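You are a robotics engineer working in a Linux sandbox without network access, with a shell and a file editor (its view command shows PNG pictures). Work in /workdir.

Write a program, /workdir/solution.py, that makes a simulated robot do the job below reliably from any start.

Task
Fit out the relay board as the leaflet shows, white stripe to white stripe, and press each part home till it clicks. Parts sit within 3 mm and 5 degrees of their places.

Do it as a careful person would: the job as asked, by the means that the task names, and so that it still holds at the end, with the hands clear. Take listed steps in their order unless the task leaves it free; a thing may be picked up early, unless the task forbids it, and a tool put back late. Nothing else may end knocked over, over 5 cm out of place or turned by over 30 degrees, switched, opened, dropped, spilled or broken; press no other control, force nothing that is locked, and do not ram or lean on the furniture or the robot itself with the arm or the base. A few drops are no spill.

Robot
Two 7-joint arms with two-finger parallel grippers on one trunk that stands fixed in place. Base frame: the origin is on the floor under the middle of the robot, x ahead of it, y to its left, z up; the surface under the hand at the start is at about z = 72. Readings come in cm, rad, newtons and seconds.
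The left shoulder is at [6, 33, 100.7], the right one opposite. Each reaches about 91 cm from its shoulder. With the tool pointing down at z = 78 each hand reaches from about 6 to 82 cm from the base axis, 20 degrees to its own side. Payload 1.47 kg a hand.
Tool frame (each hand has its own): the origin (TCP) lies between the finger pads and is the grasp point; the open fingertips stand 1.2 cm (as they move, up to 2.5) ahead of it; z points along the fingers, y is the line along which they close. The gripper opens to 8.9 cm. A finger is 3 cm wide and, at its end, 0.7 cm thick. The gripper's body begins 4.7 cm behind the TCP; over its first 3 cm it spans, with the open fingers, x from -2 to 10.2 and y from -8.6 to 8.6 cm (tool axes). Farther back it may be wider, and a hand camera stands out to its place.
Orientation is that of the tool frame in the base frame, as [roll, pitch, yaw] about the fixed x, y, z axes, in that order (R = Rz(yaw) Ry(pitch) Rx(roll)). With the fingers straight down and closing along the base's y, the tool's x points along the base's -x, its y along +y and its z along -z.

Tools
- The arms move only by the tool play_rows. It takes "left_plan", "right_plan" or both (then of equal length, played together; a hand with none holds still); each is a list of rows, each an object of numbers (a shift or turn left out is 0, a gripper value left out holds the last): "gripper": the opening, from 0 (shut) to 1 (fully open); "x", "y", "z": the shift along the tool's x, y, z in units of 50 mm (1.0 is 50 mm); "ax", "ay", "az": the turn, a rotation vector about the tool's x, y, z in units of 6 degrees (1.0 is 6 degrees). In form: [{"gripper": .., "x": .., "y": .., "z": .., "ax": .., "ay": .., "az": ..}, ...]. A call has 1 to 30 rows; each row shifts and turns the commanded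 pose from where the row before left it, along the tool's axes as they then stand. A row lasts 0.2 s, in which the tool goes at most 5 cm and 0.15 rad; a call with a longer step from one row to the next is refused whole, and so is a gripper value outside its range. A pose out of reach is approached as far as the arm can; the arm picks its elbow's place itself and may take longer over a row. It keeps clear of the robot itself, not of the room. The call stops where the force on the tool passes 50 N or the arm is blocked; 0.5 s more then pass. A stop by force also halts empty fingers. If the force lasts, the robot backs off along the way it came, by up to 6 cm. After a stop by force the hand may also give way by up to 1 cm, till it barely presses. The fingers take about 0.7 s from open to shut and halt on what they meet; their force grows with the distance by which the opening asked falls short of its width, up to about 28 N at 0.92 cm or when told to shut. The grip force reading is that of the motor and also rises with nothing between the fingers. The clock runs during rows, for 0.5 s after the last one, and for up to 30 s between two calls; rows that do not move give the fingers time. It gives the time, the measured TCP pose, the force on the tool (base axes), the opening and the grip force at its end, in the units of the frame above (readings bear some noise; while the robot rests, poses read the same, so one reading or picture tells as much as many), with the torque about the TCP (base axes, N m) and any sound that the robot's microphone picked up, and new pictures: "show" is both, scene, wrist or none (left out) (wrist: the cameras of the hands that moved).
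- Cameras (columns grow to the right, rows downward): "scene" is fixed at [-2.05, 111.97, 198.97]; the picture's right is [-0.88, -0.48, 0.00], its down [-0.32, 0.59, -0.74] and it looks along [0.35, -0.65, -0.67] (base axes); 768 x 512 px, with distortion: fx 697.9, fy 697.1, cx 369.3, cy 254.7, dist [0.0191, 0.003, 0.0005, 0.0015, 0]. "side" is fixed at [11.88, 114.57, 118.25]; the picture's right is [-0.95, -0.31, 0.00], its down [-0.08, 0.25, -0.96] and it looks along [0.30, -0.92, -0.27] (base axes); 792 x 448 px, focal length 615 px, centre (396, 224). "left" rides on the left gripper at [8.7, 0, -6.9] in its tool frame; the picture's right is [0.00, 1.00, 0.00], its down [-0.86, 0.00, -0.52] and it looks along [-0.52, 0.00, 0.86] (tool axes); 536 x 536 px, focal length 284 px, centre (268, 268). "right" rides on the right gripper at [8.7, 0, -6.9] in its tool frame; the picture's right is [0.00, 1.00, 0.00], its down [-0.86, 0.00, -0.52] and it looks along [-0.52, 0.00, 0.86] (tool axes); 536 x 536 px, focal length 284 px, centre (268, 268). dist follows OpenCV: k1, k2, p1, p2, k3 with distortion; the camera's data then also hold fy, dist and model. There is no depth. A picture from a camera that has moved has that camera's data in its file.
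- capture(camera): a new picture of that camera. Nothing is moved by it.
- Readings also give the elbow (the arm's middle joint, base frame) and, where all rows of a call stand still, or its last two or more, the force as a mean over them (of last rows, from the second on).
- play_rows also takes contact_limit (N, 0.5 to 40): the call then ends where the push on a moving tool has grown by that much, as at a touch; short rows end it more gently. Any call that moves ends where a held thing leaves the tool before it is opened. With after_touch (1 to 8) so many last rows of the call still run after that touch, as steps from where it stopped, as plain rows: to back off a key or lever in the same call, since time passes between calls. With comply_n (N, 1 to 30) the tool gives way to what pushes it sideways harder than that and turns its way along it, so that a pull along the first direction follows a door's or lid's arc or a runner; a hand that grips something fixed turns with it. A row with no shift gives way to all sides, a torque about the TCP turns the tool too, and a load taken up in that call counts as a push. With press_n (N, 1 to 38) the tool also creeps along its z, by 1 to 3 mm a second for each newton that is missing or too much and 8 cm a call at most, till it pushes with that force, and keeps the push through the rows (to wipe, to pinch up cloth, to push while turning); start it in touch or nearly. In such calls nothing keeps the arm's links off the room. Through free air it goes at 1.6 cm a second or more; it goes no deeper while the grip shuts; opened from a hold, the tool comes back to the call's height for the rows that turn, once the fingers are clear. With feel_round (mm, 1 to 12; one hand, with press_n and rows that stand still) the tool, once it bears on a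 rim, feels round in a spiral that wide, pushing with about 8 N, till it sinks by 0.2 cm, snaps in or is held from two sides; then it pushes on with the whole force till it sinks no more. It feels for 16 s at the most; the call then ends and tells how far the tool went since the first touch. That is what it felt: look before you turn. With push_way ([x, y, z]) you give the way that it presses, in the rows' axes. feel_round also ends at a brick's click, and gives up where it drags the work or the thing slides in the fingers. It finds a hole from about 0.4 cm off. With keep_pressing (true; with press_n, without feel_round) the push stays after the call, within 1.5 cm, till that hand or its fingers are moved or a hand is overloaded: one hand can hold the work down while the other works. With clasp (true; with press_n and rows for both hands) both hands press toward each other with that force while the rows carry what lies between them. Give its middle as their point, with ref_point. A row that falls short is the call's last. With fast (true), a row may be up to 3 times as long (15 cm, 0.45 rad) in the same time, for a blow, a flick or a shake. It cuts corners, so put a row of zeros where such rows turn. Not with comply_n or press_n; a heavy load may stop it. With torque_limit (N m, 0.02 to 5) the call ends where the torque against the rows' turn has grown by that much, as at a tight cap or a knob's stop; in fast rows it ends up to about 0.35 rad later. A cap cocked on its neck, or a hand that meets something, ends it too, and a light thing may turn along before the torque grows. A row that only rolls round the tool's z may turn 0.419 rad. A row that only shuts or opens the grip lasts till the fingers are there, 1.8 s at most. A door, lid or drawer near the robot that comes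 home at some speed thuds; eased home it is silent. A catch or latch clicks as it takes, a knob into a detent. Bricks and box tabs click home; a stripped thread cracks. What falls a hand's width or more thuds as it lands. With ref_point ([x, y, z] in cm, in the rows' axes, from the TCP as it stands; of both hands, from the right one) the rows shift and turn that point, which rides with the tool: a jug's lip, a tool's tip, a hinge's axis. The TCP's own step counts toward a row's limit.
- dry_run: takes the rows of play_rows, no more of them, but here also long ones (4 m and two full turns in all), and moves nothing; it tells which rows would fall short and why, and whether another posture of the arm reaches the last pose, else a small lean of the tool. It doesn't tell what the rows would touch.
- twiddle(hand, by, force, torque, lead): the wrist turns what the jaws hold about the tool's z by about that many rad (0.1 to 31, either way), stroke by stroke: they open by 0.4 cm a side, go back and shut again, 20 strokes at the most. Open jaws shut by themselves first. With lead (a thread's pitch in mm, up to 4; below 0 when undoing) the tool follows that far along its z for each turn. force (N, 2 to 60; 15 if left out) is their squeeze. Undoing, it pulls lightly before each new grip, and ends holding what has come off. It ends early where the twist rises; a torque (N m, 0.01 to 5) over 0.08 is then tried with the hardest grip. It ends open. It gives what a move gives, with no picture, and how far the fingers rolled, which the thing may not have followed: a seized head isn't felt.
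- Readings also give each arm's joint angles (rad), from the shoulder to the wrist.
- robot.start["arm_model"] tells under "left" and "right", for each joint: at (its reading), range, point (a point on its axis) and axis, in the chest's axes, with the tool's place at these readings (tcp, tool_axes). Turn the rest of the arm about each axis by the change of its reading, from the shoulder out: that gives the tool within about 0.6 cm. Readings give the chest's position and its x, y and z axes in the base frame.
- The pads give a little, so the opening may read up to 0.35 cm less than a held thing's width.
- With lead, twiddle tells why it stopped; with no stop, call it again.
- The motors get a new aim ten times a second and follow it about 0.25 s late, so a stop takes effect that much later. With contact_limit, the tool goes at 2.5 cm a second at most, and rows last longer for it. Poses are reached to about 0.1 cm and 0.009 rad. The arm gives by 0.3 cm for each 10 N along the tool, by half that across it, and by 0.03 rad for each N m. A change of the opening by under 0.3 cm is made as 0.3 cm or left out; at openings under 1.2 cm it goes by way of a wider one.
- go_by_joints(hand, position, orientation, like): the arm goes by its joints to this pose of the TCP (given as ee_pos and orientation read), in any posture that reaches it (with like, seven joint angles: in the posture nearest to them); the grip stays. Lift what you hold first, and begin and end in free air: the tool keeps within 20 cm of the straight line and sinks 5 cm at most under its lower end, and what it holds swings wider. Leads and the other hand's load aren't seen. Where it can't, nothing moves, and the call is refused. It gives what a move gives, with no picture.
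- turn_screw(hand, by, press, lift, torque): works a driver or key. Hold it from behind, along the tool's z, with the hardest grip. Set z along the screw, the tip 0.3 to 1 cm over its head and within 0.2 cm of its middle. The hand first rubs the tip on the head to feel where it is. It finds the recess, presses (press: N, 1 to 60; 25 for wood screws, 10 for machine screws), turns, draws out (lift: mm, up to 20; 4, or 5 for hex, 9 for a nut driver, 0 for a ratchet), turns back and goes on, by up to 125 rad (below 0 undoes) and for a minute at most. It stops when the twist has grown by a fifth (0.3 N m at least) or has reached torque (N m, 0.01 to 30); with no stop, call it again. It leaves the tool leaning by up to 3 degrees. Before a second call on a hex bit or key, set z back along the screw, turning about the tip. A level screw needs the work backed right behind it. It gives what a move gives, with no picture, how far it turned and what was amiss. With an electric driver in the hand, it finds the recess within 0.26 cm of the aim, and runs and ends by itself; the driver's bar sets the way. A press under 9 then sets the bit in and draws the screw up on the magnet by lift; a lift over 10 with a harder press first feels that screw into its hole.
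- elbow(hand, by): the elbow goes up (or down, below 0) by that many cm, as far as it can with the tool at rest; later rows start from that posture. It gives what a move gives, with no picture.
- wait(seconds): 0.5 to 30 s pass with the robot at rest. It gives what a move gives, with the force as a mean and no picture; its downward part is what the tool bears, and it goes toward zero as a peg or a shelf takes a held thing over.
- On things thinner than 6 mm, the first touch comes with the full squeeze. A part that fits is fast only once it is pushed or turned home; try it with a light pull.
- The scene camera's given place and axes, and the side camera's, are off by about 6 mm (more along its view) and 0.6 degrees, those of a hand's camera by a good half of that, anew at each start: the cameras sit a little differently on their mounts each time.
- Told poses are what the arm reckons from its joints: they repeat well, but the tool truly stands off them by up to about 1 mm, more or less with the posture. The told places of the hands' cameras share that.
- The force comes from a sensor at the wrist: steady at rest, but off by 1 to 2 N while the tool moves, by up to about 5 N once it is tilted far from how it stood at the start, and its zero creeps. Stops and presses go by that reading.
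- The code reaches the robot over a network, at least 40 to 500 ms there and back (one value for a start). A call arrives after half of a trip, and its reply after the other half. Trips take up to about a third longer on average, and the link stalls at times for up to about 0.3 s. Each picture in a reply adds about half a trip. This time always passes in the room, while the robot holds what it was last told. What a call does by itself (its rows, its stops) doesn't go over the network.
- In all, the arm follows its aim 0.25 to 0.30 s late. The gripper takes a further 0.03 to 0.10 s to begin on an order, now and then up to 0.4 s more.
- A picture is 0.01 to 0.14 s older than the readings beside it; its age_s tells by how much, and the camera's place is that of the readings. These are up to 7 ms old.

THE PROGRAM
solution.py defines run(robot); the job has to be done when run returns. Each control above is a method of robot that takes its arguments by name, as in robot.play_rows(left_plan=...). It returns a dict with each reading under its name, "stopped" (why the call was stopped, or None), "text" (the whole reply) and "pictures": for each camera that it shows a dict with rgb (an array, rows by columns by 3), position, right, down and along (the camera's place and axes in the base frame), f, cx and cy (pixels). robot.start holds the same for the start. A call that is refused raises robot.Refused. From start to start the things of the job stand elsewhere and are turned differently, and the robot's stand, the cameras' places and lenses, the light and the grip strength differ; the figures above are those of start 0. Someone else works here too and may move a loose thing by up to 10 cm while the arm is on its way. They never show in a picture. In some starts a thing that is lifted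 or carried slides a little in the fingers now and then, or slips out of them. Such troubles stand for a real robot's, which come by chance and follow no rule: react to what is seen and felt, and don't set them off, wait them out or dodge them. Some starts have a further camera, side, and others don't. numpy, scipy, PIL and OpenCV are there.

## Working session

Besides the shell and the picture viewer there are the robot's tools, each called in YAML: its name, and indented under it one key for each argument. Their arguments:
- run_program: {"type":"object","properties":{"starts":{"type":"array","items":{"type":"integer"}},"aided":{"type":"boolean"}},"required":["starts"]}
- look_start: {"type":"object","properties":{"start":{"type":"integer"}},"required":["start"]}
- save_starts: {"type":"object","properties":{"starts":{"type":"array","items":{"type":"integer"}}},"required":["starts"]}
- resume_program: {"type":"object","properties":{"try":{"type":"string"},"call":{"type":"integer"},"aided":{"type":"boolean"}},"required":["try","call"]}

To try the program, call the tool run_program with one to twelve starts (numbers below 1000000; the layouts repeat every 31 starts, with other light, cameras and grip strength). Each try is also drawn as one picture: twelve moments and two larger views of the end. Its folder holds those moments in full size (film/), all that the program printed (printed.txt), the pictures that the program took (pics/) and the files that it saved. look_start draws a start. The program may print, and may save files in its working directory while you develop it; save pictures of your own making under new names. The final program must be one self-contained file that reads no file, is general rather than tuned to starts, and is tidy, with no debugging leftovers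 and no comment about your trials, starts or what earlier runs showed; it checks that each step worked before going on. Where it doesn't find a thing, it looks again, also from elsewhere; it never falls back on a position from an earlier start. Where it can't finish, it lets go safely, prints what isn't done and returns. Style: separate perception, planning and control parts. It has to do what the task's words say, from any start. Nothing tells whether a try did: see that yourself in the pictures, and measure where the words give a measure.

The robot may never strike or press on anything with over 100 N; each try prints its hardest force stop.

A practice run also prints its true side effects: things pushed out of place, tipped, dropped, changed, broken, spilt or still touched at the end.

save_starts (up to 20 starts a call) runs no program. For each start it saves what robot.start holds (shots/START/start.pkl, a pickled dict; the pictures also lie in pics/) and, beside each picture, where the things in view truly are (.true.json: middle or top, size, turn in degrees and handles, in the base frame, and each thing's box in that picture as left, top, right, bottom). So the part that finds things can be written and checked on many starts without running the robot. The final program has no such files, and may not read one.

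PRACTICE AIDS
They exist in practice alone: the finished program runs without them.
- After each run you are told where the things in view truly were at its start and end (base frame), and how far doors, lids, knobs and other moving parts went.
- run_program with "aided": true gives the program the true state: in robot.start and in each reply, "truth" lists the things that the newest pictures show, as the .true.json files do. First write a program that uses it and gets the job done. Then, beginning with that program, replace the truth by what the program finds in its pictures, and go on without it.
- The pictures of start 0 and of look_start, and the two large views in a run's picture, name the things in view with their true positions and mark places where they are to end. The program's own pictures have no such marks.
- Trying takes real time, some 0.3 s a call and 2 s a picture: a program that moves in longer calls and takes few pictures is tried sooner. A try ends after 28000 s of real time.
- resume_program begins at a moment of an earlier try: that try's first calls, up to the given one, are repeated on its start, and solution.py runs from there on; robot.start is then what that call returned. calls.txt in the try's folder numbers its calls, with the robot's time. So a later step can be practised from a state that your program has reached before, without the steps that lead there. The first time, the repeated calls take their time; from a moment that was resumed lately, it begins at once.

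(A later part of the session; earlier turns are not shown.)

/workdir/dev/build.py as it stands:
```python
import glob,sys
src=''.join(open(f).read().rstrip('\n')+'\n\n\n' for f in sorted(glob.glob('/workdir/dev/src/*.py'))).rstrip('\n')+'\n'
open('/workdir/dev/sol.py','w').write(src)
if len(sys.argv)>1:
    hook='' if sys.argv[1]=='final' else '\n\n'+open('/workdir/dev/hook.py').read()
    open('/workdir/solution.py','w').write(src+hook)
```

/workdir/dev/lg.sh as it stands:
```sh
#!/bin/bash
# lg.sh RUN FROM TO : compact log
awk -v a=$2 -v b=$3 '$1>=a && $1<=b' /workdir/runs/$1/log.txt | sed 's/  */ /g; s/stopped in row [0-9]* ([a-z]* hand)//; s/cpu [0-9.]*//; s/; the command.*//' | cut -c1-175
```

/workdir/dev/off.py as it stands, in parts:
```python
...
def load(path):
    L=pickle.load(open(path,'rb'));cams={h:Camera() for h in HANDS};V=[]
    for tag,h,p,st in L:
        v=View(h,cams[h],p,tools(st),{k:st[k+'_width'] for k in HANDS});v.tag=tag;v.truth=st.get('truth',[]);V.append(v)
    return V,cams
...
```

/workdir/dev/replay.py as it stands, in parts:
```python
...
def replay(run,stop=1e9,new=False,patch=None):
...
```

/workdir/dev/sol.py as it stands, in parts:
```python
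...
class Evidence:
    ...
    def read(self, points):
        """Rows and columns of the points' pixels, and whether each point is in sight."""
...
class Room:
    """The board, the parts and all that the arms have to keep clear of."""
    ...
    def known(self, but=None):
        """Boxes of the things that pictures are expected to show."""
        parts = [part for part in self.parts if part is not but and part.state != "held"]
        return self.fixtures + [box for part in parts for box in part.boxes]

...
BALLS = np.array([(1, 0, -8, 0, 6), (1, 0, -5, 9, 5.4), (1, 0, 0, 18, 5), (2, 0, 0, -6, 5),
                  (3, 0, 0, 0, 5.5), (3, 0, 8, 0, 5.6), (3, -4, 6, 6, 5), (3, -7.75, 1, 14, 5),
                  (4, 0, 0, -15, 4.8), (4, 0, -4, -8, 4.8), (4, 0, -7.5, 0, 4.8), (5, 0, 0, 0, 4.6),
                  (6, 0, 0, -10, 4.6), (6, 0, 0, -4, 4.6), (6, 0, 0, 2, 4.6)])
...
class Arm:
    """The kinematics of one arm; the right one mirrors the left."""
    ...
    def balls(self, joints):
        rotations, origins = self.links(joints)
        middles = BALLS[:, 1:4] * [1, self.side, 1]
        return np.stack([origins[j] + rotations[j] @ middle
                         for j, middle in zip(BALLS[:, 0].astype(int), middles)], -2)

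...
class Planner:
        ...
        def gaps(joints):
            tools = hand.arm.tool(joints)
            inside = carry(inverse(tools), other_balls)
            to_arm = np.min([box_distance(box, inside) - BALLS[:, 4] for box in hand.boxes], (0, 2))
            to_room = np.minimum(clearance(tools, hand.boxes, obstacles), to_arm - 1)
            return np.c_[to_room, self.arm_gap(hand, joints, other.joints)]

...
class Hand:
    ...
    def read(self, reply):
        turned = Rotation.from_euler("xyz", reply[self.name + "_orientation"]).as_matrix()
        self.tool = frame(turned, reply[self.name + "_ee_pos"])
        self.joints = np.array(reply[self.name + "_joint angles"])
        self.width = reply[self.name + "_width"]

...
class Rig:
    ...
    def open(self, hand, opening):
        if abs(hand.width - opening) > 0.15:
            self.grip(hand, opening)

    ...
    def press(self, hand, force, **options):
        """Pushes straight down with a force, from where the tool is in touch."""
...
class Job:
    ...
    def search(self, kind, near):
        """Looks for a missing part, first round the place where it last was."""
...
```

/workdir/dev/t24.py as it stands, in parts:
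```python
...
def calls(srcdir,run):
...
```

```bash
cd /workdir/dev; cat > t36.py <<'E'
import pickle,glob,sys,re,numpy as np
for d in sorted(glob.glob('../runs/%s_*/calls.pkl'%sys.argv[1])):
    C=[c for c in pickle.load(open(d,'rb')) if not isinstance(c[2],str)][1:]
    out=[]
    for i,(n,k,r) in enumerate(C):
        for l in r['text'].split('\n'):
            if re.search('leant|brushed|struck|bumped|was blocked|touched',l) and 'touched something' not in l: out.append((i+1,n,l[:110]))
    hard=re.findall(r'hardest press[^\n]*',C[-1][2]['text']+C[-2][2]['text'])
    if out or hard: print(d[8:-10],out[:5],hard[:1])
E
python t36.py '0[12]*'; grep -h -i "wall" ../runs/02[0-8]*/log.txt | head -5; sed -n 120,200p hook.py
```

```text
def _lu(self, hand, socket):
    r = _line_up(self, hand, socket); _log('  seat', r[:3, 3], 'moved', r[:3, 3] - self.room.seat(hand.load.part.kind, socket)[:3, 3], 'toolz %.2f' % (r @ hand.load.grasp.pose)[2, 3]); return r


Job.line_up = _lu
_looks_home = Room.looks_home
_FORCE = False


def _lh(self, part, socket, views):
    r = _looks_home(self, part, socket, views); _log('  looks_home', socket, r)
    return r and not (_FORCE and len(views) > 1)


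Room.looks_home = _lh
_run = run


def run(robot, save=True):
    _Dev.log = open('log.txt', 'w')
    try:
        _run(_Spy(robot))
    except Exception:
        _log(_tb.format_exc()); print('CRASH', _tb.format_exc()[-600:])
    finally:
        if save:
            _pickle.dump(_Dev.calls, open('calls.pkl', 'wb'))
        for i in range(0, len(_Dev.ims), 48):
            ims = _Dev.ims[i:i + 48]; ims += [ims[0] * 0] * (-len(ims) % 8)
            cv2.imwrite('fits%d.jpg' % (i // 48), np.vstack([np.hstack(ims[j:j + 8]) for j in range(0, len(ims), 8)])[..., ::-1])Traceback (most recent call last):
  File "/workdir/dev/t36.py", line 8, in <module>
    hard=re.findall(r'hardest press[^\n]*',C[-1][2]['text']+C[-2][2]['text'])
                                           ~^^^^
IndexError: list index out of range
```

```bash
cd /workdir/dev; sed -i "s/C\[-1\]\[2\]\['text'\]+C\[-2\]\[2\]\['text'\]/''.join(c[2]['text'] for c in C[-3:])/" t36.py; python t36.py '0[12]*'; python - <<'E'
import pickle,glob,re,collections
kinds=collections.Counter()
for d in sorted(glob.glob('../runs/02[3-8]_*/calls.pkl')):
    C=[c for c in pickle.load(open(d,'rb')) if not isinstance(c[2],str)][1:]
    for n,k,r in C:
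        for l in r['text'].split('\n'):
            kinds[re.sub(r'[-\d.]+','#',re.sub('left|right','H',l))[:130]]+=1
for k,v in kinds.most_common(): print(v,k)
E
```

```text
026_start31016 [(298, 'play_rows', 'the right forearm leant on something, up to 31 N'), (298, 'play_rows', 'stopped in row 2 (right hand): the arm was blocked (forearm on something outside); the commanded pose is now t'), (299, 'go_by_joints', 'the right forearm leant on something, up to 14 N')] []
028_start6219 [(473, 'go_by_joints', 'the right forearm leant on something, up to 77 N'), (473, 'go_by_joints', 'stopped (right hand): the arm was blocked (forearm on something outside); the commanded pose is now the measur')] ['hardest press of base, trunk or arm so far: 77 N']
23782 H_ee_pos: [#, #, #]
23782 H_orientation: [#, #, #]
23782 H_contact_force: [#, #, #]
23782 H_ft_torque: [#, #, #]
23782 H_width: #
23782 H_gripper_force: #
23782 H_joint angles: [#, #, #, #, #, #, #]
23782 H_elbow: [#, #, #]
11891 t: #
11891 chest position: [#, #, #]
11891 chest axes: [[#, #, #], [#, #, #], [#, #, #]]
6986 H_mean force: [#, #, #]
6847 H joints allow a turn about the tool's z of: [#, #]
4097 taken
332 stopped in row # (H hand): the force on the tool changed by as much as was asked; the commanded pose now lies on the row's line, a
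297 the H tool went since the first touch: [#, #, #]
290 heard: snap
273 stopped in row # (H hand): it sank and bears again, or is held from two sides; the commanded pose is now the measured one
117 stops so far: #
91 hardest press of base, trunk or arm so far: # N
12 stopped (H hand): the held thing H the tool; the commanded pose is now the measured one
10 heard: thud
8 stopped in row # (H hand): the held thing H the tool; the commanded pose is now the measured one
3 the H forearm leant on something, up to # N
2 H hand out of reach, approached as far as the arm can: row # (row #: the arm is stretched; short by # cm and # rad)
1 stopped in row # (H hand): the arm was blocked (forearm on something outside); the commanded pose is now the measured one
1 stopped (H hand): the arm was blocked (forearm on something outside); the commanded pose is now the measured one
```

```bash
cd /workdir/dev; mkdir -p maps; cat > t37.py <<'E'
from replay import *
import numpy as np,time
runs=sorted(os.path.basename(d) for d in glob.glob('/workdir/runs/02[0-8]_*') if os.path.exists(d+'/calls.pkl'))
for run in runs[int(sys.argv[1])::2]:
    if os.path.exists('maps/%s.pkl'%run): continue
    log=[];out={}
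    def patch(m):
        f=m.Room.map_table
        def g(self,views):
            f(self,views)
            log.append(dict(wall=self.wall,views=[dict(hand=v.hand,raw=cv2.imencode('.png',v.raw)[1],tool=v.tool,told=v.told,focal=v.focal,centre=v.centre,size=v.size,hands=[tuple(b) for b in v.hands],mount=v.camera.mount.copy(),tint=v.camera.tint.copy()) for v in views],known=[tuple(b) for b in self.known()],board=self.board.copy()))
            out.update(bare=self.bare,seen=self.seen,wall=self.wall,board=self.board)
        m.Room.map_table=g
        def stop(self,views): raise Stop
        m.Room.find_parts=stop
    try: replay(run,1000,patch=patch)
    except Exception as e: print(run,'ERR',e);continue
    pickle.dump(dict(out,log=log),open('maps/%s.pkl'%run,'wb'))
    print(run,int(run.split('start')[1])%31,'board',out['board'][:2,3].round(1),'wall',[round(float(l['wall']),1) for l in log],flush=True)
E
(timeout 570 python t37.py 0 > /tmp/w0.txt 2>&1 &); timeout 570 python t37.py 1 > /tmp/w1.txt 2>&1; sleep 5; cat /tmp/w0.txt /tmp/w1.txt | sort -k2,2n | cut -c1-170
```

```text
022_start31 0 board [66.2 -2. ] wall [-49.5, -49.5, -49.5, -49.5, -49.5, -49.5, -50.0, -50.0, -50.0, -50.0, -50.0, -50.0]
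023_start62 0 board [66.2 -2. ] wall [-49.0, -49.0, -49.0, -49.0, -49.0, -49.0, -49.0, -49.0, -49.5, -49.5, -49.5, -49.5]
024_start3069 0 board [66.3 -2.1] wall [-50.0, -50.0, -50.0, -50.0, -50.0, -50.0, -50.0, -50.0, -50.0, -50.0, -50.0, -50.0]
023_start63 1 board [61.1 -2. ] wall [-50.1, -50.1, -50.1, -50.1, -50.1, -50.1, -50.1, -50.1, -50.1, -50.1, -50.1, -50.1]
022_start33 2 board [66.2 -2. ] wall [-50.0, -50.0, -50.0, -50.0, -50.0, -50.0, -50.0, -50.0, -50.0, -50.0, -50.0, -50.0]
027_start6202 2 board [66.2 -2. ] wall [-50.0, -50.0, -50.0, -50.0, -50.0, -50.0, -50.0, -50.0, -50.0, -50.0, -50.0, -50.0]
028_start6202 2 board [66.2 -2. ] wall [-50.0, -50.0, -50.0, -50.0, -50.0, -50.0, -50.0, -50.0, -50.0, -50.0, -50.0, -50.0]
023_start65 3 board [61.2 -2. ] wall [-50.0, -50.0, -50.0, -50.0, -50.0, -50.0, -50.0, -50.0, -50.0, -50.0, -50.0, -50.0]
020_start4 4 board [61.3 -2. ] wall [-49.5, -49.5, -49.5, -49.5, -49.5, -49.5, -49.5, -49.5, -49.5, -49.5, -49.5, -49.5]
023_start66 4 board [61.2 -2. ] wall [-50.0, -50.0, -50.0, -50.0, -50.0, -50.0, -50.0, -50.0, -50.0, -50.0, -50.0, -50.0]
024_start7073 5 board [66.2 -1.9] wall [-50.0, -50.0, -50.0, -50.0, -50.0, -50.0, -50.0, -50.0, -50.0, -50.0, -50.0, -50.0]
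025_start3105 5 board [66.2 -2. ] wall [-49.5, -49.5, -49.5, -49.5, -49.5, -49.5, -49.5, -49.5, -49.5, -49.5, -49.5, -49.5]
028_start6205 5 board [66.2 -2. ] wall [-50.1, -50.1, -50.1, -50.1, -50.1, -50.1, -50.1, -50.1, -50.1, -50.1, -50.1, -50.1]
025_start3106 6 board [ 61.2 -12. ] wall [-59.5, -59.5, -59.5, -59.5, -59.5, -59.5, -59.5, -59.5, -59.5, -59.5, -59.5, -59.5]
022_start38 7 board [ 61.2 -17.1] wall [-65.0, -65.0, -65.0, -65.0, -65.0, -65.0, -65.0, -65.0, -65.0, -65.0, -65.0, -65.0]
025_start3107 7 board [ 61.2 -16.9] wall [-64.0, -64.0, -64.0, -64.0, -64.0, -64.0, -65.0, -65.0, -65.0, -65.0, -65.0, -65.0]
026_start31007 7 board [ 61.3 -17. ] wall [-65.5, -65.5, -65.5, -65.5, -65.5, -65.5, -65.5, -65.5, -65.5, -65.5, -65.5, -65.5]
025_start3108 8 board [61.2 -7. ] wall [-55.0, -55.0, -55.0, -55.0, -55.0, -55.0, -55.0, -55.0, -55.0, -55.0, -55.0, -55.0]
026_start31008 8 board [61.2 -7. ] wall [-54.8, -54.8, -54.8, -54.8, -54.8, -54.8, -55.0, -55.0, -55.0, -55.0, -55.0, -55.0]
022_start40 9 board [66.2 -2. ] wall [-50.2, -50.2, -50.2, -50.2, -50.2, -50.2, -50.2, -50.2, -50.2, -50.2, -50.2, -50.2]
024_start4070 9 board [66.2 -2. ] wall [-49.8, -49.8, -49.8, -49.8, -49.8, -49.8, -49.8, -49.8, -49.8, -49.8, -49.8, -49.8]
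027_start6209 9 board [66.2 -1.9] wall [-49.8, -49.8, -49.8, -49.8, -49.8, -49.8, -50.0, -50.0, -50.0, -50.0, -50.0, -50.0]
025_start3110 10 board [61.2 -7. ] wall [-55.1, -55.1, -55.1, -55.1, -55.1, -55.1, -55.1, -55.1, -55.1, -55.1, -55.1, -55.1]
027_start6210 10 board [61.1 -7. ] wall [-55.5, -55.5, -55.5, -55.5, -55.5, -55.5, -55.5, -55.5, -55.5, -55.5, -55.5, -55.5]
025_start3111 11 board [61.2 -2. ] wall [-49.5, -49.5, -49.5, -49.5, -49.5, -49.5, -49.5, -49.5, -49.5, -49.5, -49.5, -49.5]
022_start43 12 board [66.1 -2. ] wall [-49.0, -49.0, -49.0, -49.0, -49.0, -49.0, -49.5, -49.5, -49.5, -49.5, -49.5, -49.5]
025_start3112 12 board [66.2 -2. ] wall [-49.0, -49.0, -49.0, -49.0, -49.0, -49.0, -49.0, -49.5, -50.0, -50.0, -50.0, -50.0]
026_start31012 12 board [66.1 -2.1] wall [-49.9, -49.9, -49.9, -49.9, -49.9, -49.9, -49.9, -50.0, -50.0, -50.0, -50.0, -50.0]
022_start44 13 board [ 61.2 -12. ] wall [-59.5, -59.5, -59.5, -59.5, -59.5, -59.5, -60.0, -60.0, -60.0, -60.0, -60.0, -60.0]
024_start1067 13 board [ 61.2 -12. ] wall [-59.5, -59.5, -59.5, -59.5, -59.5, -59.5, -59.5, -59.5, -59.5, -59.5, -59.5, -59.5]
027_start6213 13 board [ 61.2 -12. ] wall [-59.5, -59.5, -59.5, -59.5, -59.5, -59.5, -60.0, -60.0, -60.0, -60.0, -60.0, -60.0]
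020_start14 14 board [61.2 -7. ] wall [-55.0, -55.0, -55.0, -55.0, -55.0, -55.0, -55.0, -55.0, -55.0, -55.0, -55.0, -55.0]
024_start8074 14 board [61.2 -7. ] wall [-55.5, -55.5, -55.5, -55.5, -55.5, -55.5, -55.5, -55.5, -55.5, -55.5, -55.5, -55.5]
025_start3114 14 board [61.1 -7.1] wall [-54.5, -54.5, -54.5, -54.5, -54.5, -54.5, -55.0, -55.0, -55.0, -55.0, -55.0, -55.0]
022_start46 15 board [66.2 -2. ] wall [-49.5, -49.5, -49.5, -49.5, -49.5, -49.5, -50.0, -50.0, -50.0, -50.0, -50.0, -50.0]
026_start31015 15 board [66.1 -1.9] wall [-50.2, -50.2, -50.2, -50.2, -50.2, -50.2, -50.2, -50.2, -50.2, -50.2, -50.2, -50.2]
020_start16 16 board [61.2 -7. ] wall [-56.0, -56.0, -56.0, -56.0, -56.0, -56.0, -56.0, -56.0, -56.0, -56.0, -56.0, -56.0]
026_start31016 16 board [61.2 -7. ] wall [-55.0, -55.0, -55.0, -55.0, -55.0, -55.0, -55.0, -55.0, -55.0, -55.0, -55.0, -55.0]
028_start6216 16 board [61.2 -7. ] wall [-54.5, -54.5, -54.5, -54.5, -54.5, -54.5, -54.5, -55.0, -55.0, -55.0, -55.0, -55.0]
022_start48 17 board [61.2 -2. ] wall [-50.0, -50.0, -50.0, -50.0, -50.0, -50.0, -50.0, -50.0, -50.0, -50.0, -50.0, -50.0]
026_start31017 17 board [61.2 -2. ] wall [-50.0, -50.0, -50.0, -50.0, -50.0, -50.0, -50.0, -50.0, -50.0, -50.0, -50.0, -50.0]
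020_start18 18 board [61.2 -2. ] wall [-50.0, -50.0, -50.0, -50.0, -50.0, -50.0, -50.0, -50.0, -50.0, -50.0, -50.0, -50.0]
023_start80 18 board [61.2 -2. ] wall [-50.0, -50.0, -50.0, -50.0, -50.0, -50.0, -50.0, -50.0, -50.0, -50.0, -50.0, -50.0]
024_start5071 18 board [61.2 -1.9] wall [-49.5, -49.5, -49.5, -49.5, -49.5, -49.5, -49.5, -49.5, -49.5, -49.5, -49.5, -49.5]
020_start19 19 board [61.2 -7. ] wall [-54.5, -54.5, -54.5, -54.5, -54.5, -54.5, -55.0, -55.0, -55.0, -55.0, -55.0, -55.0]
026_start31019 19 board [61.2 -6.9] wall [-54.5, -54.5, -54.5, -54.5, -54.5, -54.5, -54.5, -54.5, -54.5, -54.5, -54.5, -54.5]
028_start6219 19 board [61.2 -7. ] wall [-75.0, -75.0, -75.0, -75.0, -75.0, -75.0, -75.0, -75.0, -75.0, -75.0, -75.0, -75.0]
022_start51 20 board [ 61.2 -12. ] wall [-59.0, -59.0, -59.0, -59.0, -59.0, -59.0, -59.0, -59.5, -59.5, -59.5, -59.5, -59.5]
026_start31020 20 board [ 61.2 -11.9] wall [-60.0, -60.0, -60.0, -60.0, -60.0, -60.0, -60.0, -60.0, -60.0, -60.0, -60.0, -60.0]
023_start83 21 board [66.2 -7. ] wall [-54.5, -54.5, -54.5, -54.5, -54.5, -54.5, -54.5, -54.5, -54.5, -54.5, -54.5, -54.5]
020_start22 22 board [66.2 -7. ] wall [-65.0, -65.0, -65.0, -65.0, -65.0, -65.0, -65.0, -65.0, -65.0, -65.0, -65.0, -65.0]
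024_start2068 22 board [66.2 -6.9] wall [-54.0, -54.0, -54.0, -54.0, -54.0, -54.0, -54.5, -54.5, -54.5, -54.5, -54.5, -54.5]
027_start6222 22 board [66.2 -7. ] wall [-54.5, -54.5, -54.5, -54.5, -54.5, -54.5, -55.0, -55.0, -55.0, -55.0, -55.0, -55.0]
021_start23 23 board [61.2 -7.1] wall [-55.0, -55.0, -55.0, -55.0, -55.0, -55.0, -55.0, -55.0, -55.0, -55.0, -55.0, -55.0]
021_start24 24 board [66.2 -1.9] wall [-50.1, -50.1, -50.1, -50.1, -50.1, -50.1, -50.1, -50.1, -50.1, -50.1, -50.1, -50.1]
027_start6224 24 board [66.3 -2. ] wall [-50.0, -50.0, -50.0, -50.0, -50.0, -50.0, -50.0, -50.0, -50.0, -50.0, -50.0, -50.0]
021_start25 25 board [61.1 -2. ] wall [-50.1, -50.1, -50.1, -50.1, -50.1, -50.1, -50.1, -50.1, -50.1, -50.1, -50.1, -50.1]
021_start26 26 board [66.3 -2. ] wall [-50.0, -50.0, -50.0, -50.0, -50.0, -50.0, -50.0, -50.0, -50.0, -50.0, -50.0, -50.0]
021_start27 27 board [61.2 -2. ] wall [-49.5, -49.5, -49.5, -49.5, -49.5, -49.5, -49.5, -49.5, -49.5, -49.5, -49.5, -49.5]
024_start6072 27 board [61.2 -2. ] wall [-50.0, -50.0, -50.0, -50.0, -50.0, -50.0, -50.0, -50.0, -50.0, -50.0, -50.0, -50.0]
028_start6227 27 board [61.2 -1.9] wall [-50.0, -50.0, -50.0, -50.0, -50.0, -50.0, -50.0, -50.0, -50.0, -50.0, -50.0, -50.0]
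021_start28 28 board [66.2 -2. ] wall [-49.9, -49.9, -49.9, -49.9, -49.9, -49.9, -49.9, -49.9, -49.9, -49.9, -49.9, -49.9]
021_start29 29 board [61.2 -6.9] wall [-55.5, -55.5, -55.5, -55.5, -55.5, -55.5, -55.5, -55.5, -55.5, -55.5, -55.5, -55.5]
021_start30 30 board [ 61.3 -12. ] wall [-59.9, -59.9, -59.9, -59.9, -59.9, -59.9, -59.9, -60.0, -60.0, -60.0, -60.0, -60.0]
```

```bash
cd /workdir/dev; ./lg.sh 026_start31016 288 304; cat > t38.py <<'E'
import pickle,cv2,numpy as np,sys
ims=[]
for run in ('028_start6219','020_start22','026_start31019'):
    M=pickle.load(open('maps/%s.pkl'%run,'rb'))
    a=np.dstack([M['bare']/np.maximum(M['seen'],1)*255]*2+[np.where(M['seen']==0,255,M['bare']/np.maximum(M['seen'],1)*255)]).astype(np.uint8)[::-1,::-1]
    row=[cv2.resize(a,(400,300),interpolation=cv2.INTER_NEAREST)]
    V=[v for l in M['log'] for v in l['views']];print(run,len(V),[v['hand'][0] for v in V])
    for v in [V[1],V[2],V[-4],V[-3]]: row.append(cv2.resize(cv2.imdecode(v['raw'],1)[...,::-1],(300,300)))
    ims.append(np.hstack(row))
cv2.imwrite('a.png',np.vstack(ims))
E
python t38.py
```

```text
288 646.5 . go_b r [ 37.86 -27.23 82.48] F [0. 0. 0.] w 8.89 dq 0.05 
290 649.5 . go_b r [ 37.6 -27.13 82.49] F [-0. 0. 0.] w 8.89 dq 0.03 
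291 649.5 near capacitor 2v [ 37.59 -27.15 73.33] sup 0.63 merit 1.35 True err [ 0.03 0.06 -0.17] dyaw 180 tilt 89.6 (true 90)
291 649.5 anyhow capacitor 2v [ 37.59 -27.16 73.31] sup 0.62 merit 1.34 True err [ 0.03 0.06 -0.19] dyaw 180 tilt 89.6 (true 90)
291 649.5 < inspect 
292 652.0 . play r [ 37.6 -27.12 82.49] F [0. 0. 0.] w 4.16 
293 654.9 . go_b r [ 36.78 -28.41 80.8 ] F [0. 0. 0.] w 4.16 dq 0.02 
295 658.2 . play r [ 36.95 -28.44 74.88] F [ 0. -0. 0.] w 4.16 {'contact_limit': 6} 
296 659.6 . play r [ 36.98 -28.45 74.89] F [ 0. -0. 1.] w 2.96 
297 661.2 . play r [ 36.99 -28.41 76.37] F [ 0. -0. -0.] w 2.96 {'contact_limit': 12} 
298 662.5 . play r [ 36.9 -28.4 80.52] F [-0. 0. -0.] w 2.96 : the arm was blocked (forearm on something outside); the com 
298 662.5 < pick Pick(right pass slant 1 spare 1.20) 
298 662.5 > pass_on right 
298 662.5 > present right 
299 667.1 . go_b r [44.98 -2.11 87.02] F [-0. -0. -0.] w 2.96 dq 0.02 
300 668.3 . go_b r [45.05 -2.08 81.98] F [-0. -0. -0.] w 2.96 dq 0.01 
301 669.8 . play l [35.99 32.99 97.98] F [ 0. 0. -1.] w 8.89 
302 674.0 . go_b l [45. 6.29 88.22] F [-1. -1. 2.] w 8.89 dq 0.01 
302 674.0 < present Pass(roll 0 lean 0) 
304 674.0 near capacitor 2v [45.06 -0.03 82.05] sup 0.64 merit 0.64 False err [0.06 0.07 0.07] dyaw -178 tilt 47.0 (true 47)
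304 674.0 load moved [ 0.03 -0.07 0.02] [-2.28 0.14 1.54] err [0.06 0.07 0.07] dyaw -178 tilt 47.0 (true 47)
028_start6219 20 ['l', 'r', 'l', 'l', 'l', 'l', 'l', 'l', 'l', 'l', 'l', 'l', 'r', 'r', 'r', 'r', 'r', 'r', 'r', 'r']
020_start22 20 ['l', 'r', 'l', 'l', 'l', 'l', 'l', 'l', 'l', 'l', 'l', 'l', 'r', 'r', 'r', 'r', 'r', 'r', 'r', 'r']
026_start31019 20 ['l', 'r', 'l', 'l', 'l', 'l', 'l', 'l', 'l', 'l', 'l', 'l', 'r', 'r', 'r', 'r', 'r', 'r', 'r', 'r']
```

View /workdir/dev/a.png

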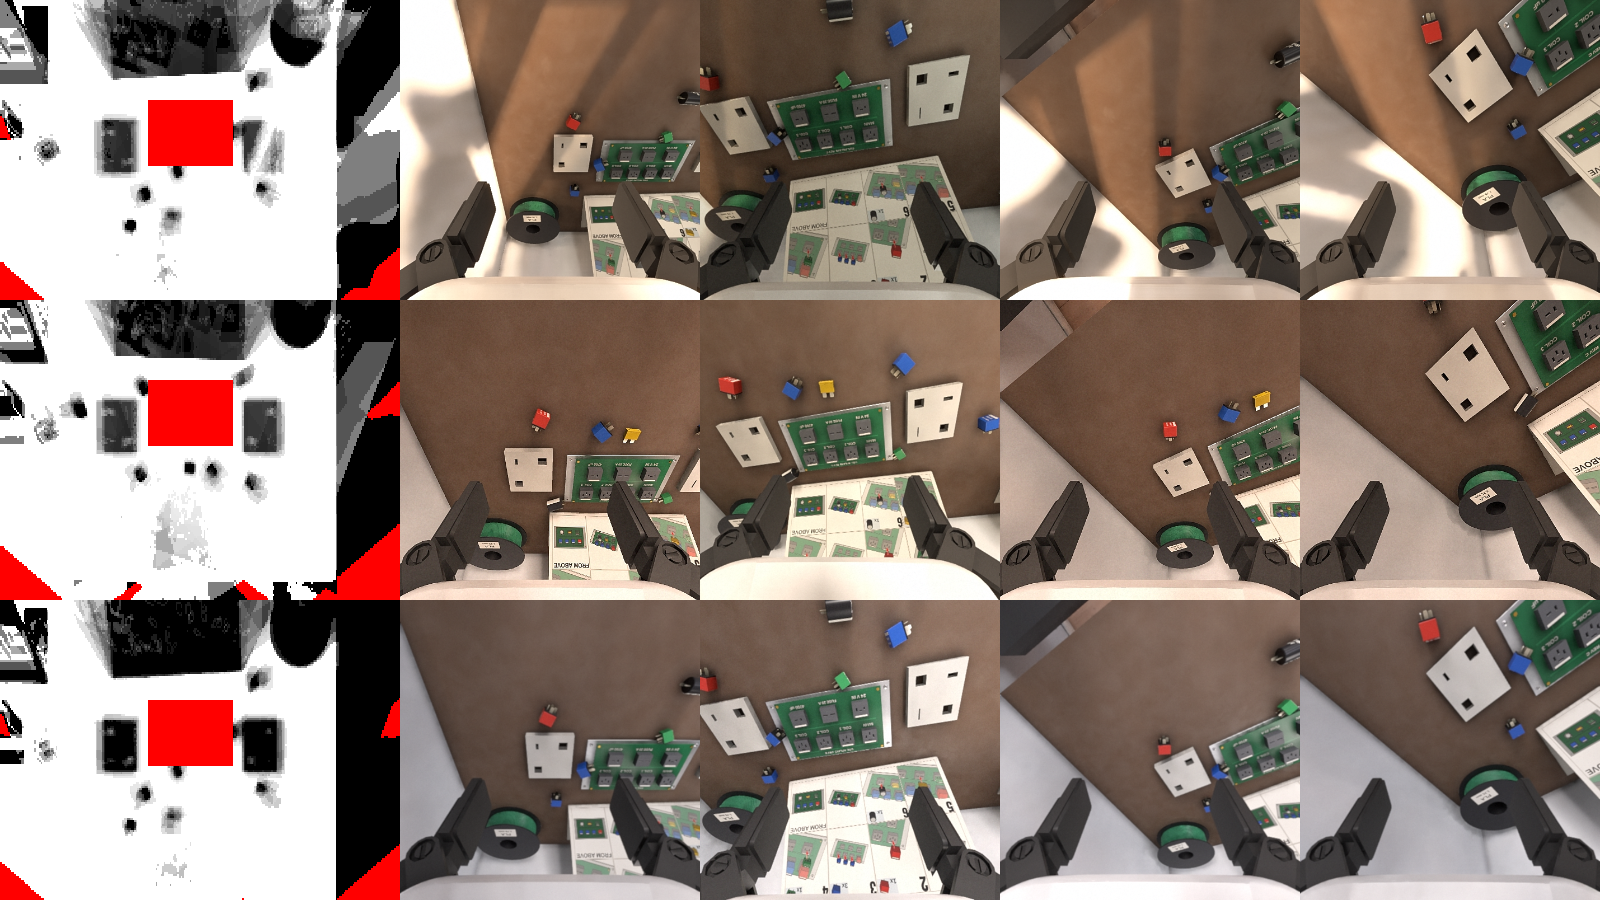

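```bash
cd /workdir/dev; cat > t39.py <<'E'
import pickle,glob,sys,numpy as np,sol as m
np.set_printoptions(precision=2,suppress=True,linewidth=200)
def calls(d): return [c for c in pickle.load(open(d,'rb')) if not isinstance(c[2],str)]
C=calls('../runs/026_start31016/calls.pkl');arm=m.Arm(-1,C[0][2]['chest position'])
for i in range(290,301):
    r=C[i][2];q=np.array(r['right_joint angles']);b=arm.balls(q);g=b[:,1]-m.BALLS[:,4]+55
    print(i,C[i][0],q,r['right_elbow'],'gap %.1f ball %d'%(g.min(),g.argmin()),C[i][1].get('like') and np.array(C[i][1]['like']))
rows=[]
for d in sorted(glob.glob('../runs/02[0-8]_*/calls.pkl')):
    C=calls(d);arm=m.Arm(-1,C[0][2]['chest position']);run=d[8:-10];wall=round(pickle.load(open('maps/%s.pkl'%run,'rb'))['board'][1,3])-48
    Q=np.array([c[2]['right_joint angles'] for c in C]);G=(arm.balls(Q)[...,1]-m.BALLS[:,4]).min(1)-wall
    base=0
    for i,(n,k,r) in enumerate(C):
        if n=='go_by_joints' and k['hand']=='right': base=i
        if i and (n!='capture') and ('right_plan' in k or k.get('hand')=='right'): rows.append((run,i,n,G[i],G[base],Q[base],Q[i],np.array(r['right_ee_pos'])))
pickle.dump(rows,open('/tmp/gaps.pkl','wb'))
print('closest');
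for r in sorted(rows,key=lambda r:r[3])[:30]: print(r[0],r[1],r[2][:4],'%.1f from %.1f'%r[3:5],r[5],r[6],r[7])
print('drift')
for r in sorted(rows,key=lambda r:r[3]-r[4])[:25]: print(r[0],r[1],r[2][:4],'%.1f from %.1f'%r[3:5],r[5],r[6],r[7])
E
python t39.py
```

```text
290 go_by_joints [ 0.15 -0.24  0.03  2.75  0.01  0.63 -0.07] [4.29, -33.08, 130.4] gap 8.4 ball 5 [ 0.18 -0.24 -0.    2.76  0.    0.62 -0.06]Traceback (most recent call last):
  File "/workdir/dev/t39.py", line 6, in <module>
    r=C[i][2];q=np.array(r['right_joint angles']);b=arm.balls(q);g=b[:,1]-m.BALLS[:,4]+55
                         ~^^^^^^^^^^^^^^^^^^^^^^
KeyError: 'right_joint angles'
```

```bash
cd /workdir/dev; python - <<'E'
s=open('t39.py').read()
s=s.replace("def calls(d): return [c for c in pickle.load(open(d,'rb')) if not isinstance(c[2],str)]","""def calls(d):
    C=[c for c in pickle.load(open(d,'rb')) if not isinstance(c[2],str)]
    for i,c in enumerate(C):
        if 'right_elbow' not in c[2]: C[i]=(c[0],c[1],C[i-1][2])
    return C""")
open('t39.py','w').write(s)
E
python t39.py
```

```text
290 go_by_joints [ 0.15 -0.24  0.03  2.75  0.01  0.63 -0.07] [4.29, -33.08, 130.4] gap 8.4 ball 5 [ 0.18 -0.24 -0.    2.76  0.    0.62 -0.06]
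291 capture [ 0.15 -0.24  0.03  2.75  0.01  0.63 -0.07] [4.29, -33.08, 130.4] gap 8.4 ball 5 None
292 play_rows [ 0.15 -0.23  0.03  2.75  0.01  0.63 -0.07] [4.29, -33.08, 130.4] gap 8.4 ball 5 None
293 go_by_joints [-0.81 -0.42  1.08  2.79  0.63  0.63  1.76] [2.71, -22.7, 128.39] gap 19.4 ball 5 [-0.83 -0.44  1.1   2.79  0.65  0.65  1.74]
294 capture [-0.81 -0.42  1.08  2.79  0.63  0.63  1.76] [2.71, -22.7, 128.39] gap 19.4 ball 5 None
295 play_rows [-1.26  0.07  1.34  2.84 -0.19  0.26  2.33] [11.9, -34.6, 129.8] gap 6.8 ball 5 None
296 play_rows [-1.25  0.07  1.33  2.84 -0.19  0.26  2.33] [11.89, -34.7, 129.81] gap 6.8 ball 5 None
297 play_rows [-1.8   0.15  1.84  2.83 -0.34  0.34  2.43] [10.29, -37.0, 129.9] gap 4.5 ball 5 None
298 play_rows [-2.08  0.39  2.1   2.81 -0.58  0.58  2.61] [5.79, -42.71, 128.9] gap -0.8 ball 5 None
299 go_by_joints [-0.3   0.17  0.8   2.35  1.17  0.62  1.06] [15.3, -32.0, 129.01] gap 10.4 ball 5 [-0.33  0.18  0.82  2.35  1.16  0.61  1.06]
300 go_by_joints [0.01 0.29 0.48 2.33 1.32 0.58 0.87] [18.71, -30.4, 127.47] gap 11.9 ball 5 [0.01 0.28 0.49 2.33 1.31 0.58 0.88]
closest
026_start31016 298 play -0.8 from 19.4 [-0.81 -0.42  1.08  2.79  0.63  0.63  1.76] [-2.08  0.39  2.1   2.81 -0.58  0.58  2.61] [ 36.9  -28.4   80.52]
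022_start40 300 go_b 0.1 from 0.1 [ 0.2  -0.62 -0.17  2.54 -0.1   1.21  2.54] [ 0.2  -0.62 -0.17  2.54 -0.1   1.21  2.54] [ 35.96 -33.01  98.  ]
022_start40 215 go_b 0.2 from 0.2 [ 0.2  -0.62 -0.16  2.55 -0.1   1.2   2.54] [ 0.2  -0.62 -0.16  2.55 -0.1   1.2   2.54] [ 36.   -33.02  98.02]
022_start40 105 go_b 0.2 from 0.2 [ 0.19 -0.62 -0.16  2.54 -0.1   1.21  2.54] [ 0.19 -0.62 -0.16  2.54 -0.1   1.21  2.54] [ 35.99 -33.02  98.08]
022_start40 2 go_b 0.2 from 0.2 [ 0.2  -0.61 -0.17  2.54 -0.1   1.21  2.54] [ 0.2  -0.61 -0.17  2.54 -0.1   1.21  2.54] [ 35.99 -33.    98.  ]
022_start40 238 play 0.2 from 0.2 [ 0.2  -0.62 -0.16  2.55 -0.1   1.2   2.54] [ 0.19 -0.62 -0.16  2.54 -0.1   1.2   2.54] [ 36.02 -33.    98.02]
022_start40 279 go_b 0.2 from 0.2 [ 0.19 -0.61 -0.16  2.54 -0.1   1.21  2.53] [ 0.19 -0.61 -0.16  2.54 -0.1   1.21  2.53] [ 35.96 -33.04  98.02]
022_start40 129 play 0.2 from 0.2 [ 0.19 -0.62 -0.16  2.54 -0.1   1.21  2.54] [ 0.19 -0.62 -0.16  2.54 -0.1   1.21  2.54] [ 36.01 -33.    98.05]
022_start40 295 play 0.2 from 0.2 [ 0.19 -0.61 -0.16  2.54 -0.1   1.21  2.53] [ 0.19 -0.61 -0.16  2.54 -0.1   1.21  2.53] [ 35.98 -33.01  98.01]
022_start40 148 go_b 0.2 from 0.2 [ 0.19 -0.62 -0.16  2.54 -0.1   1.21  2.54] [ 0.19 -0.62 -0.16  2.54 -0.1   1.21  2.54] [ 35.99 -33.01  98.05]
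022_start40 60 go_b 0.2 from 0.2 [ 0.19 -0.62 -0.16  2.55 -0.1   1.21  2.54] [ 0.19 -0.62 -0.16  2.55 -0.1   1.21  2.54] [ 35.93 -33.    98.06]
022_start40 174 play 0.3 from 0.2 [ 0.19 -0.62 -0.16  2.54 -0.1   1.21  2.54] [ 0.19 -0.61 -0.16  2.54 -0.1   1.21  2.53] [ 36.01 -33.01  98.06]
022_start40 71 play 0.3 from 0.2 [ 0.19 -0.62 -0.16  2.55 -0.1   1.21  2.54] [ 0.19 -0.62 -0.16  2.54 -0.1   1.21  2.54] [ 35.96 -32.97  98.06]
028_start6219 473 go_b 0.3 from 0.3 [ 0.8  -0.38 -0.88  2.54 -0.4   0.9  -2.72] [ 0.8  -0.38 -0.88  2.54 -0.4   0.9  -2.72] [ 41.87 -36.71  88.35]
022_start46 64 play 1.6 from 2.1 [-0.12  0.26  0.03  2.22 -0.04  0.66 -2.79] [-0.12  0.41  0.03  2.23 -0.05  0.5  -2.78] [ 53.36 -37.36  74.68]
022_start46 63 play 1.6 from 2.1 [-0.12  0.26  0.03  2.22 -0.04  0.66 -2.79] [-0.12  0.41  0.03  2.23 -0.05  0.5  -2.78] [ 53.36 -37.36  74.69]
022_start46 65 play 1.7 from 2.1 [-0.12  0.26  0.03  2.22 -0.04  0.66 -2.79] [-0.13  0.37  0.04  2.23 -0.05  0.54 -2.78] [ 53.34 -37.39  76.14]
022_start46 66 play 2.0 from 2.1 [-0.12  0.26  0.03  2.22 -0.04  0.66 -2.79] [-0.14  0.24  0.05  2.21 -0.04  0.68 -2.79] [ 53.31 -37.32  81.61]
022_start46 61 go_b 2.1 from 2.1 [-0.12  0.26  0.03  2.22 -0.04  0.66 -2.79] [-0.12  0.26  0.03  2.22 -0.04  0.66 -2.79] [ 53.37 -37.3   80.71]
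028_start6205 576 go_b 2.7 from 2.7 [-0.31  0.04  0.24  1.86  0.32  1.13  2.06] [-0.31  0.04  0.24  1.86  0.32  1.13  2.06] [ 58.23 -30.79 103.23]
022_start40 1 go_b 2.9 from 2.9 [ 0.06 -0.43 -0.02  2.27  0.02  1.31 -0.32] [ 0.06 -0.43 -0.02  2.27  0.02  1.31 -0.32] [ 41.04 -31.18 103.08]
023_start65 263 go_b 2.9 from 2.9 [ 0.18 -0.3   0.    2.48  0.95  1.03  1.21] [ 0.18 -0.3   0.    2.48  0.95  1.03  1.21] [ 41.59 -12.07  97.71]
020_start16 139 go_b 2.9 from 2.9 [-0.48  0.4   0.38  1.99 -0.21  0.79 -2.81] [-0.48  0.4   0.38  1.99 -0.21  0.79 -2.81] [ 58.31 -39.76  82.38]
020_start16 141 play 2.9 from 2.9 [-0.48  0.4   0.38  1.99 -0.21  0.79 -2.81] [-0.48  0.4   0.38  1.99 -0.2   0.79 -2.81] [ 58.3  -39.75  82.37]
024_start7073 1 go_b 2.9 from 2.9 [ 0.05 -0.42 -0.02  2.16  0.05  1.39 -0.35] [ 0.05 -0.42 -0.02  2.16  0.05  1.39 -0.35] [ 41.72 -30.79 106.83]
023_start63 89 go_b 3.0 from 3.0 [-0.02 -0.05 -0.08  2.28 -0.02  0.91  2.14] [-0.02 -0.05 -0.08  2.28 -0.02  0.91  2.14] [ 49.04 -37.46  90.59]
023_start65 30 go_b 3.0 from 3.0 [ 0.15 -0.54  0.15  2.44  0.08  1.23 -2.36] [ 0.15 -0.54  0.15  2.44  0.08  1.23 -2.36] [ 36.45 -22.41  99.71]
020_start18 29 go_b 3.0 from 3.0 [ 0.15 -0.53  0.15  2.44  0.08  1.23 -2.37] [ 0.15 -0.53  0.15  2.44  0.08  1.23 -2.37] [ 36.56 -22.47  99.75]
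028_start6205 79 go_b 3.0 from 3.0 [ 0.17 -0.3   0.01  2.48  0.94  1.03  1.21] [ 0.17 -0.3   0.01  2.48  0.94  1.03  1.21] [ 41.52 -12.11  97.61]
020_start16 144 play 3.0 from 3.6 [-0.37  0.45  0.28  1.96 -0.17  0.75 -0.53] [-0.34  0.57  0.24  1.97 -0.22  0.62 -0.5 ] [ 59.44 -38.89  74.59]
drift
026_start31016 298 play -0.8 from 19.4 [-0.81 -0.42  1.08  2.79  0.63  0.63  1.76] [-2.08  0.39  2.1   2.81 -0.58  0.58  2.61] [ 36.9  -28.4   80.52]
026_start31016 297 play 4.5 from 19.4 [-0.81 -0.42  1.08  2.79  0.63  0.63  1.76] [-1.8   0.15  1.84  2.83 -0.34  0.34  2.43] [ 36.99 -28.41  76.37]
026_start31016 296 play 6.8 from 19.4 [-0.81 -0.42  1.08  2.79  0.63  0.63  1.76] [-1.25  0.07  1.33  2.84 -0.19  0.26  2.33] [ 36.98 -28.45  74.89]
026_start31016 295 play 6.8 from 19.4 [-0.81 -0.42  1.08  2.79  0.63  0.63  1.76] [-1.26  0.07  1.34  2.84 -0.19  0.26  2.33] [ 36.95 -28.44  74.88]
020_start16 260 play 7.5 from 18.7 [-0.8  -0.39  1.07  2.78  0.76  0.61 -1.48] [-0.94  0.08  1.09  2.82 -0.06  0.2  -0.88] [ 38.13 -26.13  75.12]
020_start16 261 play 7.5 from 18.7 [-0.8  -0.39  1.07  2.78  0.76  0.61 -1.48] [-0.94  0.08  1.09  2.82 -0.06  0.2  -0.88] [ 38.14 -26.17  75.13]
023_start65 262 play 4.0 from 12.6 [ 0.94  0.27 -0.51  2.33  1.46  0.81  0.83] [ 0.89 -0.07 -0.56  2.38  1.05  0.84  1.15] [45.03 -7.06 92.63]
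028_start6205 78 play 4.1 from 12.1 [ 0.88  0.26 -0.45  2.33  1.45  0.8   0.83] [ 0.83 -0.07 -0.5   2.39  1.05  0.84  1.15] [44.99 -7.19 92.64]
023_start65 314 play 4.7 from 12.4 [ 0.85  0.27 -0.41  2.32  1.46  0.79  0.84] [ 0.81 -0.05 -0.46  2.38  1.07  0.83  1.14] [45.   -6.44 92.37]
028_start6216 402 play 12.3 from 19.3 [-0.83 -0.42  1.07  2.79  0.65  0.64  1.72] [-1.54 -0.09  1.77  2.85  0.3   0.24  1.98] [ 36.91 -28.61  74.85]
028_start6216 403 play 12.4 from 19.3 [-0.83 -0.42  1.07  2.79  0.65  0.64  1.72] [-1.57 -0.09  1.8   2.84  0.31  0.24  1.98] [ 37.03 -28.54  74.85]
020_start16 262 play 11.7 from 18.7 [-0.8  -0.39  1.07  2.78  0.76  0.61 -1.48] [-0.96 -0.07  1.22  2.81  0.4   0.29 -1.21] [ 38.17 -26.2   76.59]
027_start6213 47 play 6.2 from 11.6 [-1.19  0.1   1.32  2.52 -0.29  0.67  2.27] [-0.89  0.36  0.95  2.52 -0.74  0.57  2.59] [ 43.3  -29.29  74.8 ]
028_start6219 404 play 12.7 from 18.0 [ 1.04  0.24 -0.53  2.31  1.24  0.68  1.08] [ 1.02  0.06 -0.59  2.37  1.    0.71  1.22] [45.01 -6.1  87.54]
027_start6213 46 play 6.3 from 11.6 [-1.19  0.1   1.32  2.52 -0.29  0.67  2.27] [-0.89  0.35  0.95  2.52 -0.74  0.57  2.59] [ 43.25 -29.33  74.78]
028_start6216 404 play 14.2 from 19.3 [-0.83 -0.42  1.07  2.79  0.65  0.64  1.72] [-1.05 -0.16  1.31  2.84  0.46  0.33  1.87] [ 36.94 -28.52  76.36]
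022_start44 46 play 6.5 from 11.6 [-1.12  0.1   1.26  2.51 -0.29  0.67  2.28] [-0.87  0.35  0.93  2.51 -0.73  0.58  2.6 ] [ 43.43 -29.1   74.82]
022_start44 47 play 6.5 from 11.6 [-1.12  0.1   1.26  2.51 -0.29  0.67  2.28] [-0.87  0.35  0.93  2.51 -0.73  0.58  2.6 ] [ 43.42 -29.1   74.83]
024_start1067 46 play 6.7 from 11.6 [-1.15  0.1   1.29  2.52 -0.3   0.67  2.29] [-0.85  0.35  0.92  2.5  -0.72  0.58  2.59] [ 43.47 -29.17  74.77]
024_start1067 47 play 6.7 from 11.6 [-1.15  0.1   1.29  2.52 -0.3   0.67  2.29] [-0.85  0.35  0.92  2.5  -0.72  0.58  2.59] [ 43.46 -29.18  74.78]
027_start6209 410 play 7.3 from 12.2 [ 0.96  0.25 -0.54  2.33  1.44  0.82  0.85] [ 0.92  0.08 -0.6   2.4   1.22  0.84  0.95] [44.97 -7.61 87.1 ]
028_start6205 140 play 5.2 from 10.1 [ 0.48  0.26 -0.01  2.32  1.41  0.69  0.84] [ 0.41 -0.04 -0.07  2.38  1.1   0.84  1.13] [44.94 -6.33 91.92]
020_start18 57 play 4.8 from 9.6 [ 0.49  0.23 -0.03  2.33  1.38  0.71  0.85] [ 0.42 -0.06 -0.1   2.38  1.07  0.86  1.14] [44.94 -7.11 92.7 ]
024_start7073 58 play 5.1 from 9.9 [0.5  0.2  0.03 2.32 1.11 0.58 1.15] [ 0.44 -0.08 -0.04  2.34  0.82  0.8   1.41] [45.   -6.21 93.71]
023_start65 261 play 7.8 from 12.6 [ 0.94  0.27 -0.51  2.33  1.46  0.81  0.83] [ 0.9   0.1  -0.57  2.4   1.25  0.84  0.93] [44.97 -7.01 86.63]
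```

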